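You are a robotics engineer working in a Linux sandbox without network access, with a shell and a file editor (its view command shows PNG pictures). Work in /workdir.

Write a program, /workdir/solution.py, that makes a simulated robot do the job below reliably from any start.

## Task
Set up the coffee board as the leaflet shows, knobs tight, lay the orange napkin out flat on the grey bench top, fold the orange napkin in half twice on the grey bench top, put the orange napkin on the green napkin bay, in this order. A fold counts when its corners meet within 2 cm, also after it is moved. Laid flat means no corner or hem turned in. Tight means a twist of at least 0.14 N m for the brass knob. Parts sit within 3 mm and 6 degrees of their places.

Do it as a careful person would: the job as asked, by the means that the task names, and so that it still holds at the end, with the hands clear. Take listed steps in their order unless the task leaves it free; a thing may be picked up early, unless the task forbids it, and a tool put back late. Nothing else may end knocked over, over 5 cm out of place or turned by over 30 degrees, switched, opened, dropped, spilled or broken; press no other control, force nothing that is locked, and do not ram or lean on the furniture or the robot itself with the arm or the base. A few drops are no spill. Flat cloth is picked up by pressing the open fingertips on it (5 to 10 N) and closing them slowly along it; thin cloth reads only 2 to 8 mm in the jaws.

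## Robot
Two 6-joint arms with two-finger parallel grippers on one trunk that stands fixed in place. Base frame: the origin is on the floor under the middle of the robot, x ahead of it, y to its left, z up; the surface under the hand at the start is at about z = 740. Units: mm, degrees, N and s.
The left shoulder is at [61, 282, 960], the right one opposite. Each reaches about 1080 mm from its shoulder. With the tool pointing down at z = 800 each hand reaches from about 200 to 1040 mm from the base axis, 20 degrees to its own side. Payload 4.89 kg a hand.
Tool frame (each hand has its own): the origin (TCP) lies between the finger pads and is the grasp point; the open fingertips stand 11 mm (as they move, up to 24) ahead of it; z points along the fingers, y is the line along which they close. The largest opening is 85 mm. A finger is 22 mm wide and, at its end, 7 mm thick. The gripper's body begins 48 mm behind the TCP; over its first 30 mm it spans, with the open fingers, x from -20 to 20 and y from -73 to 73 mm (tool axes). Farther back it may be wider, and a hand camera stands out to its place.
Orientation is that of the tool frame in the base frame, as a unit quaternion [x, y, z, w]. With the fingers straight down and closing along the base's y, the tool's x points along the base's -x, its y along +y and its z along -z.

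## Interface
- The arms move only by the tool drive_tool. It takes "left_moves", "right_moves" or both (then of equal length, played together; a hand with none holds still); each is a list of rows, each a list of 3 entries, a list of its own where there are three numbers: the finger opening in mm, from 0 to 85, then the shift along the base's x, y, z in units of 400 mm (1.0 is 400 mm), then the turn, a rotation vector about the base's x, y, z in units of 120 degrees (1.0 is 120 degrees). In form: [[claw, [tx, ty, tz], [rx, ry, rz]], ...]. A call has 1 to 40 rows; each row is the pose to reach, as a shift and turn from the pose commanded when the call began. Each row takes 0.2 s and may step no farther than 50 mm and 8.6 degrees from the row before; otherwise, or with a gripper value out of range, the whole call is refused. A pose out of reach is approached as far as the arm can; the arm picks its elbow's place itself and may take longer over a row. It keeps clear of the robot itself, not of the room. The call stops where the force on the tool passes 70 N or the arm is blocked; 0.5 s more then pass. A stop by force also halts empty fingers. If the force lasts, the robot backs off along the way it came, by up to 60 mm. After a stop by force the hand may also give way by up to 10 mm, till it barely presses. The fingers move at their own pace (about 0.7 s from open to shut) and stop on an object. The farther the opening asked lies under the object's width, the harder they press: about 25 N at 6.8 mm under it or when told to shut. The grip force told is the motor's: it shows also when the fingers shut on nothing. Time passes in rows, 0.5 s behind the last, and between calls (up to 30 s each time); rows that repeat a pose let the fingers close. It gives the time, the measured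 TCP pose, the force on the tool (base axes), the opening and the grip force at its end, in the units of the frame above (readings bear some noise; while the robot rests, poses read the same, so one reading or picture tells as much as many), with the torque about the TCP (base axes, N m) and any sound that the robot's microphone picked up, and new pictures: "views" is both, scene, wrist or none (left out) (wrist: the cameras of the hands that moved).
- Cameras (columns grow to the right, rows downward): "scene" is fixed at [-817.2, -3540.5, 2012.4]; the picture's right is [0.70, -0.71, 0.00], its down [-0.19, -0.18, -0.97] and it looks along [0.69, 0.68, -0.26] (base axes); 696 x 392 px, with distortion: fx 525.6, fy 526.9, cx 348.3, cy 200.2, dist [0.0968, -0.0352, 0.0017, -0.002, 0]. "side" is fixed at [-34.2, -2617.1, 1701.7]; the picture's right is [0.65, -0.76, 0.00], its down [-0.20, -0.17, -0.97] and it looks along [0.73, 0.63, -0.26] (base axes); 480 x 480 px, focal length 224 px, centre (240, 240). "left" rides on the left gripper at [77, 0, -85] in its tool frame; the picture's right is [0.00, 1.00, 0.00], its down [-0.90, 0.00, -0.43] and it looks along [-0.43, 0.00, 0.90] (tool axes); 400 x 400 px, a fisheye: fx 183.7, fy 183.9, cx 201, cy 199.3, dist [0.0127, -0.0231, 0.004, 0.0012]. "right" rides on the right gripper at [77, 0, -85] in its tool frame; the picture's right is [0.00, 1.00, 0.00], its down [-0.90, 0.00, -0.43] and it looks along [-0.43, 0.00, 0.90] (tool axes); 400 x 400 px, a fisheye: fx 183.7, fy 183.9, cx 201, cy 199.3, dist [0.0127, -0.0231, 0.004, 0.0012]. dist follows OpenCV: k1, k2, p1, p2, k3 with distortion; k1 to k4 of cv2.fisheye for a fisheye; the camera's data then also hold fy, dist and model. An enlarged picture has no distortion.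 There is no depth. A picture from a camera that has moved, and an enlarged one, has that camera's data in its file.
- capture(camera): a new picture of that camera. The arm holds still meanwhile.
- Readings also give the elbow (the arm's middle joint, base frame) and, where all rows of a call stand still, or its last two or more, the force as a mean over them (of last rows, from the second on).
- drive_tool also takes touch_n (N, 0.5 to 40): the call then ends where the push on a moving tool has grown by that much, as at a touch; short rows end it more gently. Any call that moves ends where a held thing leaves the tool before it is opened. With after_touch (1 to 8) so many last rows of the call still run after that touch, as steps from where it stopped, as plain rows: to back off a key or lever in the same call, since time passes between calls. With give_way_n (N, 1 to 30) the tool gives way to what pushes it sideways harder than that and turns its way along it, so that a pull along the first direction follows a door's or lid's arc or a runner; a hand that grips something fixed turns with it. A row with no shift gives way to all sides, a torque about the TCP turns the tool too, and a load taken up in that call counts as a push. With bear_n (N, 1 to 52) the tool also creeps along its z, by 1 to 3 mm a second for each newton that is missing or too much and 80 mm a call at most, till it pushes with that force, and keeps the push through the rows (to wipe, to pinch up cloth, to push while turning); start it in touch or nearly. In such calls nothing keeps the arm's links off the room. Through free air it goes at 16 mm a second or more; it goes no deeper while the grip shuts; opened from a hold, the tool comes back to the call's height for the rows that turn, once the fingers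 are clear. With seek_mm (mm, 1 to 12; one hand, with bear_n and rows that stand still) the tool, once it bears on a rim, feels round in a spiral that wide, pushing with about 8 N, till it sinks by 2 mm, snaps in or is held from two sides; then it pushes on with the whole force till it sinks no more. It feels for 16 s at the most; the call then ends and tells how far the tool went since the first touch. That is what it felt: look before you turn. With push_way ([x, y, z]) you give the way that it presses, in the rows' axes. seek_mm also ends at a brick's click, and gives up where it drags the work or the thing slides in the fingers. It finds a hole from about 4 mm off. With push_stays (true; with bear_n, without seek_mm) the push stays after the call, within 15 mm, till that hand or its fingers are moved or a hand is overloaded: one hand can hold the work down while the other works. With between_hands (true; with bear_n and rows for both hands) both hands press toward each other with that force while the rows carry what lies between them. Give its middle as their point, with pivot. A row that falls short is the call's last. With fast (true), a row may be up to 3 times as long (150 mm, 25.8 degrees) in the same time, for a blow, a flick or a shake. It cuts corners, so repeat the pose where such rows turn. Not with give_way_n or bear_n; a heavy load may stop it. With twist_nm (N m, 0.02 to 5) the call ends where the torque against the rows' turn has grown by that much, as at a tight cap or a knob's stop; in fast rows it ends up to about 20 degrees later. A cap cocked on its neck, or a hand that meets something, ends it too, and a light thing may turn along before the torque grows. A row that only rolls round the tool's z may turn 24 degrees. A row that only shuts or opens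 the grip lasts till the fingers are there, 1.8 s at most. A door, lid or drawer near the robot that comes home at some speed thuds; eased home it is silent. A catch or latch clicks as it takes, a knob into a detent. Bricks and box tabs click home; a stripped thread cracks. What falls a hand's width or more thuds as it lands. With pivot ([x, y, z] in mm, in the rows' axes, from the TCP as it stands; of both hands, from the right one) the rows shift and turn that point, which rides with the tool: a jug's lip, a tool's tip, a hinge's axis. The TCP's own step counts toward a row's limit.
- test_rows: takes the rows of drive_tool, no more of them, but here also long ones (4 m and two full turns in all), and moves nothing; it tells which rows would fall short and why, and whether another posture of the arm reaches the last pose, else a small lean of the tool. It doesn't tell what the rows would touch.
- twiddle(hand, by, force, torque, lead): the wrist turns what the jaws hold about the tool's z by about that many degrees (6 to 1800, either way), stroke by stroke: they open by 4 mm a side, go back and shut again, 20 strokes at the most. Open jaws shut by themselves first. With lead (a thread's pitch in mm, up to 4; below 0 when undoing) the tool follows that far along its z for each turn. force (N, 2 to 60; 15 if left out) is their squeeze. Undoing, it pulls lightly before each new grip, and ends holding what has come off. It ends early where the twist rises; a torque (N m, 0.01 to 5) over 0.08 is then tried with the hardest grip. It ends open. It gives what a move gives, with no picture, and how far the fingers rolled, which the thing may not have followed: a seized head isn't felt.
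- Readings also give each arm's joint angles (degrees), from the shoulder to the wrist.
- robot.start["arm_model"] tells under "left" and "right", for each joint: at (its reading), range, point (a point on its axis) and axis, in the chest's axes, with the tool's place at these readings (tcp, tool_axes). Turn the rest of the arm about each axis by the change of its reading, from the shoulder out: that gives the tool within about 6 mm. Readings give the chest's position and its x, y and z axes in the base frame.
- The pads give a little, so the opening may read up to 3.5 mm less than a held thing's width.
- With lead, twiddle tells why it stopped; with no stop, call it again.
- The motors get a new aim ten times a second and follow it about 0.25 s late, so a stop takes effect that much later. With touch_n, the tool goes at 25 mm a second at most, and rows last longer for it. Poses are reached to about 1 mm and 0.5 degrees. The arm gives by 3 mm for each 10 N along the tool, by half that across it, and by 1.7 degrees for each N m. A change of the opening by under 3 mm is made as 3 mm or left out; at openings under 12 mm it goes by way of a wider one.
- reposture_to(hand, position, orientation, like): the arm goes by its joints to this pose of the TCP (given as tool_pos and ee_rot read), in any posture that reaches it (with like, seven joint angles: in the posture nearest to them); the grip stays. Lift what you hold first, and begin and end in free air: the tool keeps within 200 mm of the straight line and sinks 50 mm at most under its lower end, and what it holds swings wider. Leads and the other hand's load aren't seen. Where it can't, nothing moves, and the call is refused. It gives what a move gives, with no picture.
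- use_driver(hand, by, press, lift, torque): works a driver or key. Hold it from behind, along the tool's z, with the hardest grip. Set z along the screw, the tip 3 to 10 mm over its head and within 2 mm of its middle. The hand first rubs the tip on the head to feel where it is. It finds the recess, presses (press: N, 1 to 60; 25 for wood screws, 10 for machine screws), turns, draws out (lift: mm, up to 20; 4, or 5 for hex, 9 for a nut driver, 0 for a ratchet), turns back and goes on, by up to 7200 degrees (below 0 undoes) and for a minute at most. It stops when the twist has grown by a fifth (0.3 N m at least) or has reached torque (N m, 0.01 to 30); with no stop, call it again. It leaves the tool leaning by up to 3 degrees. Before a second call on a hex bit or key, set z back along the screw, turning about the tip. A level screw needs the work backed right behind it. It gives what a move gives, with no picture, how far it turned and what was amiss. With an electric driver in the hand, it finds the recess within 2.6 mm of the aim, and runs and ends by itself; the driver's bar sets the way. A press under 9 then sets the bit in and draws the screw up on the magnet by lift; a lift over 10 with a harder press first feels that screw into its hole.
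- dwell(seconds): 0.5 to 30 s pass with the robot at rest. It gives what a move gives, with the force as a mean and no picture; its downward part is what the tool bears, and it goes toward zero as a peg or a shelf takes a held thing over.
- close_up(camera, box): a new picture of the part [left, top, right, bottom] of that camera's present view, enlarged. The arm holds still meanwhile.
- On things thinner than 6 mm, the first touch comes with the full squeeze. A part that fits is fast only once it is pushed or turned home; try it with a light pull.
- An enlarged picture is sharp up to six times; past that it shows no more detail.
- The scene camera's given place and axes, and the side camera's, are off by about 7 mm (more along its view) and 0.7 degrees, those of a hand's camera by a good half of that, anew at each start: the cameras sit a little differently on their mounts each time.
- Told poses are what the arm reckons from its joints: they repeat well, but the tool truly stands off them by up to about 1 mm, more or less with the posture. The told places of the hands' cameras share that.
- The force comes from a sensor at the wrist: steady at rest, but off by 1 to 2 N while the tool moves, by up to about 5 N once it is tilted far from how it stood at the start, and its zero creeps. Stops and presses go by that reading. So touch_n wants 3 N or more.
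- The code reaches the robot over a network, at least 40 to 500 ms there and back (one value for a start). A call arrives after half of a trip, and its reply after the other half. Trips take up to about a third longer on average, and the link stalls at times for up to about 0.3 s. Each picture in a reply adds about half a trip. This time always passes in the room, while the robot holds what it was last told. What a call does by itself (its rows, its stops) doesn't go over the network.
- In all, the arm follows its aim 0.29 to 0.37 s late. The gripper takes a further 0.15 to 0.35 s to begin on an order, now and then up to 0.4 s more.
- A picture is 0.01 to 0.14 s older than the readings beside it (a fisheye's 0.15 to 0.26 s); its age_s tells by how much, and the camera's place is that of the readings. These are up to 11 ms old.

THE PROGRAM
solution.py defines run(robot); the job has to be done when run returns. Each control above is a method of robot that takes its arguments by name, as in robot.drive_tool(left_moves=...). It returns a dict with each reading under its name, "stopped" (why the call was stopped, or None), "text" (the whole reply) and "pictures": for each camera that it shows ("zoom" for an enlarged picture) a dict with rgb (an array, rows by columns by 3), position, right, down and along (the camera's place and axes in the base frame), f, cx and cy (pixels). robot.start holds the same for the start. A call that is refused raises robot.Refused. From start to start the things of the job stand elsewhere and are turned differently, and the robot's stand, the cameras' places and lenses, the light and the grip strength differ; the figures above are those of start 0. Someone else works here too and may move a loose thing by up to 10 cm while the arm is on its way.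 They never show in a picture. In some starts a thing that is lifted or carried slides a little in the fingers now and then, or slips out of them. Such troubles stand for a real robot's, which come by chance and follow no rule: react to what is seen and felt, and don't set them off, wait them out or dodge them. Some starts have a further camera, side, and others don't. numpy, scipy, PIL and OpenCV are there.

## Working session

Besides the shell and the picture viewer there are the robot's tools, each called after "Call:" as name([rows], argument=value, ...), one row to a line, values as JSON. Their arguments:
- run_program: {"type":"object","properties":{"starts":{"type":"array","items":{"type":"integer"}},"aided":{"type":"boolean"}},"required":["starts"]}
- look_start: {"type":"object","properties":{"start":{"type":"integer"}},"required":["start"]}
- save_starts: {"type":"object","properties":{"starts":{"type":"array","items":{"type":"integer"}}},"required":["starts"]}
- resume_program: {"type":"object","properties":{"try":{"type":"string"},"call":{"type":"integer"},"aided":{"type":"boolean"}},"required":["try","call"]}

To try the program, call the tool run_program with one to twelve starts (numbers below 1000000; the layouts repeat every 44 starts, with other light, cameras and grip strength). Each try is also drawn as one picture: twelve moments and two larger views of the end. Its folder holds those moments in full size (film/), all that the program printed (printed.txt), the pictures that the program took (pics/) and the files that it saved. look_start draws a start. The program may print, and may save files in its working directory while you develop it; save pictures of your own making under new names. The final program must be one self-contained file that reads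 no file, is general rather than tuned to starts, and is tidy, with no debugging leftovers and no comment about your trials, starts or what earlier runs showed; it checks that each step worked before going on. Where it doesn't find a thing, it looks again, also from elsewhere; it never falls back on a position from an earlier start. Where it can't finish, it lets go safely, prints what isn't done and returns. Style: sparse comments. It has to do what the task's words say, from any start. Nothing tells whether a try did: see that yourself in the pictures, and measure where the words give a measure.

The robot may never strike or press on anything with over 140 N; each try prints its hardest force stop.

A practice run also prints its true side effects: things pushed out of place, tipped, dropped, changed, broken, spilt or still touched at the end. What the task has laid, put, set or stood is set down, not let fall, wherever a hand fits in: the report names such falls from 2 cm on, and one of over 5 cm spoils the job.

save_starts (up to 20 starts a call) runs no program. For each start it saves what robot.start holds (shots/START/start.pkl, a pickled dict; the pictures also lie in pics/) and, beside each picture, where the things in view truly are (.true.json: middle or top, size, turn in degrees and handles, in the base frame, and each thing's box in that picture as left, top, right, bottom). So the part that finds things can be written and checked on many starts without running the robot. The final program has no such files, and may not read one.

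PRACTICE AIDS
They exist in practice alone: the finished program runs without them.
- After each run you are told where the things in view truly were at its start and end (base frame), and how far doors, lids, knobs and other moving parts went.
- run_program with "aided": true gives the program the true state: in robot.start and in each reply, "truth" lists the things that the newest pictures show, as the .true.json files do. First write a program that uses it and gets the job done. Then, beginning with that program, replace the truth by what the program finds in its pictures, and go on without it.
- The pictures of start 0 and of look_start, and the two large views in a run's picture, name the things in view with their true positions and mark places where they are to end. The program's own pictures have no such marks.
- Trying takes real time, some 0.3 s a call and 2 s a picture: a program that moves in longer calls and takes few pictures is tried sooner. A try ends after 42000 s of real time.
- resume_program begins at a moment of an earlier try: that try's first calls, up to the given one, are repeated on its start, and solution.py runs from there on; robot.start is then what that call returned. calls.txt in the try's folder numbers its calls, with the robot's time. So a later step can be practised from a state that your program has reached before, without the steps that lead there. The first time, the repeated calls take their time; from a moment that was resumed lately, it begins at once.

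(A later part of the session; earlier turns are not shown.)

```bash
cd /workdir; ls; ls runs | tail -15; wc -l src/*.py; cat runs/085_start147/log.txt | tail -80
```

```text
dev
pics
runs
shots
solution.py
src
start0
083_start97
083_start98
084_start113
085_start115
085_start123
085_start125
085_start136
085_start139
085_start141
085_start142
085_start145
085_start146
085_start147
085_start148
085_start149
   230 src/a_core.py
   165 src/b_view.py
   185 src/c_fit.py
   187 src/d_things.py
   242 src/e_scene.py
   101 src/f_moves.py
   178 src/f_search.py
   522 src/g_board.py
   371 src/h_cloth.py
   435 src/i_napkin.py
    51 src/j_job.py
  2667 total
 held glass 40.9 change [0.04 0.39 0.07] [0.47 0.32 0.  ] 0.85 [err [0.3, -0.0, 0.2] yaw 24.3 truetilt 0]
 board [ 0.21 -0.86  0.3 ] -0.2 0.06 0.31
 held glass 40.9 change [ 0.09  0.59 -0.36] [ 0.47  0.31 -0.  ] 0.82 [err [-0.1, 0.2, 0.1] yaw 24.3 truetilt 1]
 down glass [ 0.18 -0.34 -0.46] [-0.6 -0.8  0.1] [err [-0.8, -0.3, -0.5] yaw 24.3 truetilt 0]
 recheck [0. 0. 0.] [-0.01  0.35  0.  ] -0.01 0.62
route glass left [0.3 0. ] [60.43  0.  ]  [709.   255.55 748.  ] 0
   check glass [580.87 259.18 740.  ] 15.3 0.91 1.0
 seen glass [580.87 259.18 740.  ] moved [-0.31 -0.48  0.  ] [err [-0.1, -0.8, 0.0] yaw 24.3 truetilt 0]
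 gripped glass 40.9 [0.33 0.12 0.44] [-0.6 -0.7  0.1] 24.2
 held glass 40.9 change [ 0.12 -0.26  0.06] [ 0.23 -0.12  0.  ] 0.8 [err [-0.1, -0.4, 0.5] yaw 24.5 truetilt 0]
 board [ 0.12 -1.14  0.12] -0.17 0.05 0.34
 held glass 40.9 change [ 0.73 -0.04 -0.25] [ 0.08 -0.09 -0.  ] 0.78 [err [0.8, -0.6, 0.5] yaw 24.5 truetilt 0]
 down glass [ 0.4   0.31 -0.25] [-0.6 -0.2  0.2] [err [0.4, -0.7, -0.2] yaw 24.5 truetilt 0]
 recheck [0. 0. 0.] [-0.11 -0.11  0.  ] 0.01 0.62
route glass left [0.52 0.  ] [60.44  0.  ]  [708.92 255.43 748.  ] 0
   check glass [580.07 260.04 740.  ] 75.5 0.9 0.97
 seen glass [580.07 260.04 740.  ] moved [-1.33 -0.27  0.  ] [err [0.1, 0.0, 0.0] yaw 25.5 truetilt 0]
 gripped glass 40.9 [0.13 0.26 0.24] [-0.5 -1.1  0.3] 24.0
 held glass 40.9 change [-0.35 -0.   -0.04] [0.48 0.48 0.  ] 0.84 [err [0.0, -0.1, -0.1] yaw 25.6 truetilt 1]
 board [ 0.32 -1.03  0.07] -0.2 0.05 0.34
 held glass 40.3 change [ 0.32  0.37 -0.66] [ 0.28  0.34 -0.  ] 0.81 [err [0.2, -0.5, -0.6] yaw 27.5 truetilt 1]
 down glass [-0.3  -0.4  -0.66] [ 0.  -0.6 -0.3] [err [0.7, -0.4, -0.7] yaw 28.2 truetilt 0]
 recheck [0. 0. 0.] [ 0.25 -0.08  0.  ] -0.01 0.62
route glass left [0.2 0. ] [60.43  0.  ]  [709.16 255.35 748.  ] 0
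   check glass [579.65 258.94 740.  ] 135.2 0.89 1.0
 seen glass [579.65 258.94 740.  ] moved [-1.05 -0.65  0.  ] [err [-0.4, -1.1, 0.0] yaw 28.2 truetilt 0]
 gripped glass 40.3 [0.45 0.46 0.04] [-1.  -0.2  2.2] 24.0
 held glass 40.3 change [ 0.6   0.48 -0.02] [ 0.31 -0.1   0.  ] 0.84 [err [0.2, 0.2, -0.1] yaw 28.0 truetilt 0]
 board [ 0.31 -0.81  0.17] -0.19 0.05 0.32
 held glass 40.0 change [0.59 0.22 2.57] [ 0.22 -0.01 -0.  ] 0.81 [err [-0.2, -0.9, -0.0] yaw 29.5 truetilt 0]
 down glass [ 0.78  0.46 -0.32] [-0.7 -0.5  0.2] [err [0.8, -0.5, -0.3] yaw 29.0 truetilt 0]
 recheck [0. 0. 0.] [-0.15 -0.04  0.  ] 0.0 0.63
route glass left [0.01 0.  ] [60.44  0.  ]  [709.02 255.31 748.  ] 0
   check glass [581.03 260.26 740.  ] -165.0 0.9 1.0
 seen glass [581.03 260.26 740.  ] moved [-0.74 -0.2   0.  ] [err [0.0, -0.7, 0.0] yaw 29.0 truetilt 0]
 gripped glass 40.0 [0.37 0.14 0.14] [-0.8 -0.8 -0.4] 24.2
 held glass 40.0 change [ 0.43 -0.04 -0.3 ] [ 0.24 -0.16 -0.  ] 0.84 [err [-0.0, -0.1, -0.2] yaw 29.6 truetilt 0]
 board [ 0.08 -0.74  0.14] -0.16 0.05 0.33
 held glass 40.0 change [ 0.62  0.13 -0.66] [ 0.11  0.   -0.  ] 0.81 [err [-0.0, -0.3, -0.3] yaw 29.2 truetilt 0]
 down glass [-0.12  0.82 -0.56] [-0.1 -0.4 -0.1] [err [-0.1, -0.2, -0.6] yaw 29.6 truetilt 0]
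 recheck [0. 0. 0.] [-0.28  0.02  0.  ] 0.02 0.65
route glass left [0.57 0.  ] [60.45  0.  ]  [708.78 255.31 748.  ] 0
   check glass [580.37 260.08 740.  ] -104.4 0.91 0.94
 seen glass [580.37 260.08 740.  ] moved [-0.51 -0.74  0.  ] [err [0.4, -0.9, 0.0] yaw 29.6 truetilt 0]
 gripped glass 40.0 [ 0.53  0.02 -0.36] [-0.7 -0.3 -0.3] 24.8
 held glass 40.0 change [ 0.66 -0.22 -0.36] [ 0.13 -0.06 -0.  ] 0.82 [err [0.3, -0.4, -0.4] yaw 29.7 truetilt 0]
 board [ 0.57 -0.79  0.29] -0.18 0.05 0.34
 held glass 40.0 change [ 0.54  0.17 -0.69] [ 0.17 -0.07 -0.  ] 0.82 [err [0.2, -0.8, -0.1] yaw 29.2 truetilt 0]
 down glass [ 0.55  0.32 -0.68] [-0.6 -0.9 -0.2] [err [0.5, 0.3, -0.7] yaw 29.8 truetilt 0]
 recheck [0. 3. 0.] [0.09 0.1  0.  ] 0.01 0.62
route glass left [-0.21  0.  ] [60.46  0.  ]  [708.89 255.41 748.  ] 0
   check glass [580.4  259.63 740.  ] -45.2 0.91 1.0
 seen glass [580.4  259.63 740.  ] moved [-1.15 -0.69  0.  ] [err [-0.6, -0.4, 0.0] yaw 29.8 truetilt 0]
 gripped glass 40.0 [ 0.6  -0.13 -0.46] [-0.4 -0.4  0.1] 24.1
 held glass 40.0 change [0.24 0.67 0.1 ] [0.44 0.34 0.  ] 0.85 [err [0.2, -0.3, -0.0] yaw 29.7 truetilt 1]
 board [ 0.41 -0.83  0.12] -0.15 0.04 0.35
 held glass 40.0 change [ 0.    0.6  -0.14] [ 0.36  0.4  -0.01] 0.78 [err [-0.1, 0.2, -0.0] yaw 29.8 truetilt 1]
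 down glass [-0.19 -0.65 -0.04] [-0.6 -0.6  0.1] [err [-0.2, -0.7, -0.0] yaw 29.7 truetilt 0]
 recheck [0. 0. 0.] [0.08 0.07 0.  ] 0.02 0.63
route glass left [0.7 0. ] [60.48  0.  ]  [709.04 255.45 748.  ] 0
   check glass [580.23 258.87 740.  ] 15.7 0.89 0.99
 seen glass [580.23 258.87 740.  ] moved [-0.58 -0.48  0.  ] [err [-0.8, -1.1, 0.0] yaw 29.7 truetilt 0]
 gripped glass 40.0 [0.67 0.23 0.44] [-0.3 -0.6 -0.6] 24.3
 held glass 40.0 change [0.45 0.14 0.01] [ 0.33 -0.06  0.  ] 0.81 [err [0.9, -0.4, 0.3] yaw 30.2 truetilt 0]
 board [ 0.22 -0.96  0.01] -0.19 0.05 0.32
 held glass 40.0 change [ 0.51  0.06 -0.14] [ 0.17  0.09 -0.  ] 0.81 [err [0.2, 0.1, -0.4] yaw 29.8 truetilt 0]
 down glass [ 0.32  0.36 -0.14] [-0.5 -0.1  0.2] [err [0.3, -0.6, -0.1] yaw 29.8 truetilt 0]
 recheck [0. 0. 0.] [ 0.29 -0.04  0.  ] -0.05 0.62
route glass left [0.76 0.  ] [60.44  0.  ]  [709.2  255.46 748.  ] 0
   check glass [580.67 259.71 740.  ] 75.8 0.92 0.97
 seen glass [580.67 259.71 740.  ] moved [-0.64 -0.66  0.  ] [err [-0.3, -1.3, 0.0] yaw 29.8 truetilt 0]
 gripped glass 40.0 [ 0.03 -0.41  0.44] [-0.3 -0.2 -0.8] 23.8
 held glass 40.0 change [-0.57  0.19 -0.07] [ 0.77  0.72 -0.  ] 0.85 [err [0.0, 0.5, 0.3] yaw 30.5 truetilt 1]
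 board [ 0.1  -1.16  0.49] -0.23 0.06 0.34
 held glass 40.0 change [-0.48 -0.02 -0.31] [ 0.61  0.78 -0.01] 0.8 [err [0.0, 0.3, 0.1] yaw 30.5 truetilt 1]
 down glass [ 0.34 -0.48 -0.11] [ 0.2 -0.2 -0.1] [err [0.3, -0.5, -0.1] yaw 30.5 truetilt 1]
 recheck [0. 0. 0.] [-0.17 -0.42  0.  ] -0.01 0.62
TROUBLE Lost('the glass could not be put in its place') 
DONE let_go 1311.9
DONE tidy_up 1315.3
```

```bash
cd /workdir; grep -n "glass" runs/085_start147/log.txt | head -40
```

```text
10:   check glass [527.56 144.5  740.  ] 0.0 0.95 0.75
158:route glass left [-30.   0.] [60.49  0.  ]  [709.2  254.23 748.  ] 0
159:   check glass [527.6  144.62 740.  ] 0.0 0.95 0.99
160: seen glass [527.6  144.62 740.  ] moved [0.05 0.12 0.  ] [err [-0.4, -0.4, 0.0] yaw 27.0 truetilt 0]
161: gripped glass 41.2 [ 0.3   0.68 -0.06] [ 0.2 -0.4  0.1] 23.9
162: held glass 40.9 change [ 0.39 -0.2  -0.18] [0.24 0.04 0.  ] 0.83 [err [0.2, -0.3, 0.4] yaw 22.1 truetilt 1]
164: held glass 40.3 change [ 0.24 -0.3  -0.46] [-0.06  0.2  -0.  ] 0.77 [err [-0.1, -0.7, -0.5] yaw 17.7 truetilt 1]
165: down glass [-0.25 -0.14 -0.26] [-0.3 -0.3  0.5] [err [-0.3, -0.1, -0.3] yaw 17.5 truetilt 0]
167:route glass left [15.53  0.  ] [60.42  0.  ]  [708.82 255.23 748.  ] 0
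168:   check glass [760.22 139.64 740.  ] 90.5 0.89 1.0
169: seen glass [760.22 139.64 740.  ] moved [-0.52 -0.23  0.  ] [err [-0.8, -0.4, 0.0] yaw 17.5 truetilt 0]
170: gripped glass 41.2 [-0.32 -0.04 -0.16] [-0.1 -0.5  0.2] 24.0
171: held glass 41.2 change [0.09 0.29 0.42] [ 0.48  0.1  -0.  ] 0.83 [err [-0.0, -0.3, 0.5] yaw 18.0 truetilt 0]
173: held glass 41.2 change [ 0.47  0.63 -0.34] [0.37 0.32 0.  ] 0.81 [err [0.4, -0.2, -0.8] yaw 18.0 truetilt 0]
174: down glass [ 0.04  0.9  -0.54] [-0.5 -0.4  1.1] [err [0.0, 0.9, -0.5] yaw 18.0 truetilt 1]
176:route glass left [0.98 0.  ] [60.43  0.  ]  [708.95 255.26 748.  ] 0
177:   check glass [580.41 260.17 740.  ] 136.0 0.92 1.0
178: seen glass [580.41 260.17 740.  ] moved [-0.63 -0.73  0.  ] [err [-0.6, -0.8, 0.0] yaw 18.0 truetilt 0]
179: gripped glass 41.2 [ 0.69  0.03 -0.26] [-0.1 -0.4  0.7] 23.8
180: held glass 41.2 change [ 0.27  0.62 -0.09] [0.77 0.07 0.  ] 0.86 [err [0.1, -0.1, -0.1] yaw 17.7 truetilt 1]
182: held glass 41.2 change [0.25 0.65 0.18] [ 0.78  0.12 -0.  ] 0.82 [err [-0.4, 0.3, 0.1] yaw 17.7 truetilt 1]
183: down glass [-0.58 -0.58  0.18] [-0.6 -0.1  0.1] [err [-0.6, -0.6, 0.2] yaw 17.7 truetilt 1]
185:route glass left [0.73 0.  ] [60.43  0.  ]  [708.82 255.33 748.  ] 0
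186:   check glass [580.29 259.12 740.  ] -164.3 0.91 0.99
187: seen glass [580.29 259.12 740.  ] moved [-0.13 -0.31  0.  ] [err [0.3, -0.9, 0.0] yaw 17.7 truetilt 0]
188: gripped glass 41.2 [ 0.21 -0.42 -0.46] [-0.8 -0.3  0.1] 24.0
189: held glass 41.7 change [ -2.43  -2.3  -19.83] [-1.5   2.13 -0.  ] 0.79 [err [-1.4, -1.0, 0.6] yaw 22.1 truetilt 3]
191: held glass 41.7 change [ -2.11  -1.56 -20.04] [-1.46  2.16  0.06] 0.87 [err [-0.6, 0.2, 0.4] yaw 22.1 truetilt 1]
192: down glass [-0.04 -0.64 -0.3 ] [ 0.   0.  -0.3] [err [-0.0, -0.6, -0.3] yaw 22.1 truetilt 1]
194:route glass left [0.13 0.  ] [60.45  0.  ]  [709.14 255.35 748.  ] 0
195:   check glass [580.67 258.76 740.  ] -104.9 0.9 0.94
196: seen glass [580.67 258.76 740.  ] moved [-0.29 -0.6   0.  ] [err [-0.3, -1.2, 0.0] yaw 22.1 truetilt 0]
197: gripped glass 41.2 [0.13 0.64 0.24] [-0.3 -0.4 -0.2] 24.2
198: held glass 41.2 change [ 0.49  0.28 -0.29] [ 0.26 -0.01  0.  ] 0.84 [err [0.6, -0.0, 0.4] yaw 22.1 truetilt 0]
200: held glass 40.9 change [ 0.33  0.24 -0.51] [ 0.07  0.1  -0.  ] 0.79 [err [0.4, -0.1, -0.2] yaw 24.6 truetilt 0]
201: down glass [ 0.67  0.1  -0.31] [-0.1 -0.9  0.2] [err [0.7, 0.1, -0.3] yaw 24.2 truetilt 0]
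203:route glass left [0.16 0.  ] [60.44  0.  ]  [709.04 255.19 748.  ] 0
204:   check glass [580.52 259.4  740.  ] -44.8 0.92 1.0
205: seen glass [580.52 259.4  740.  ] moved [-1.15 -0.7   0.  ] [err [-0.5, -0.6, 0.0] yaw 24.2 truetilt 0]
206: gripped glass 40.9 [ 0.28 -0.2   0.64] [-0.6 -0.1  2.9] 24.4
```

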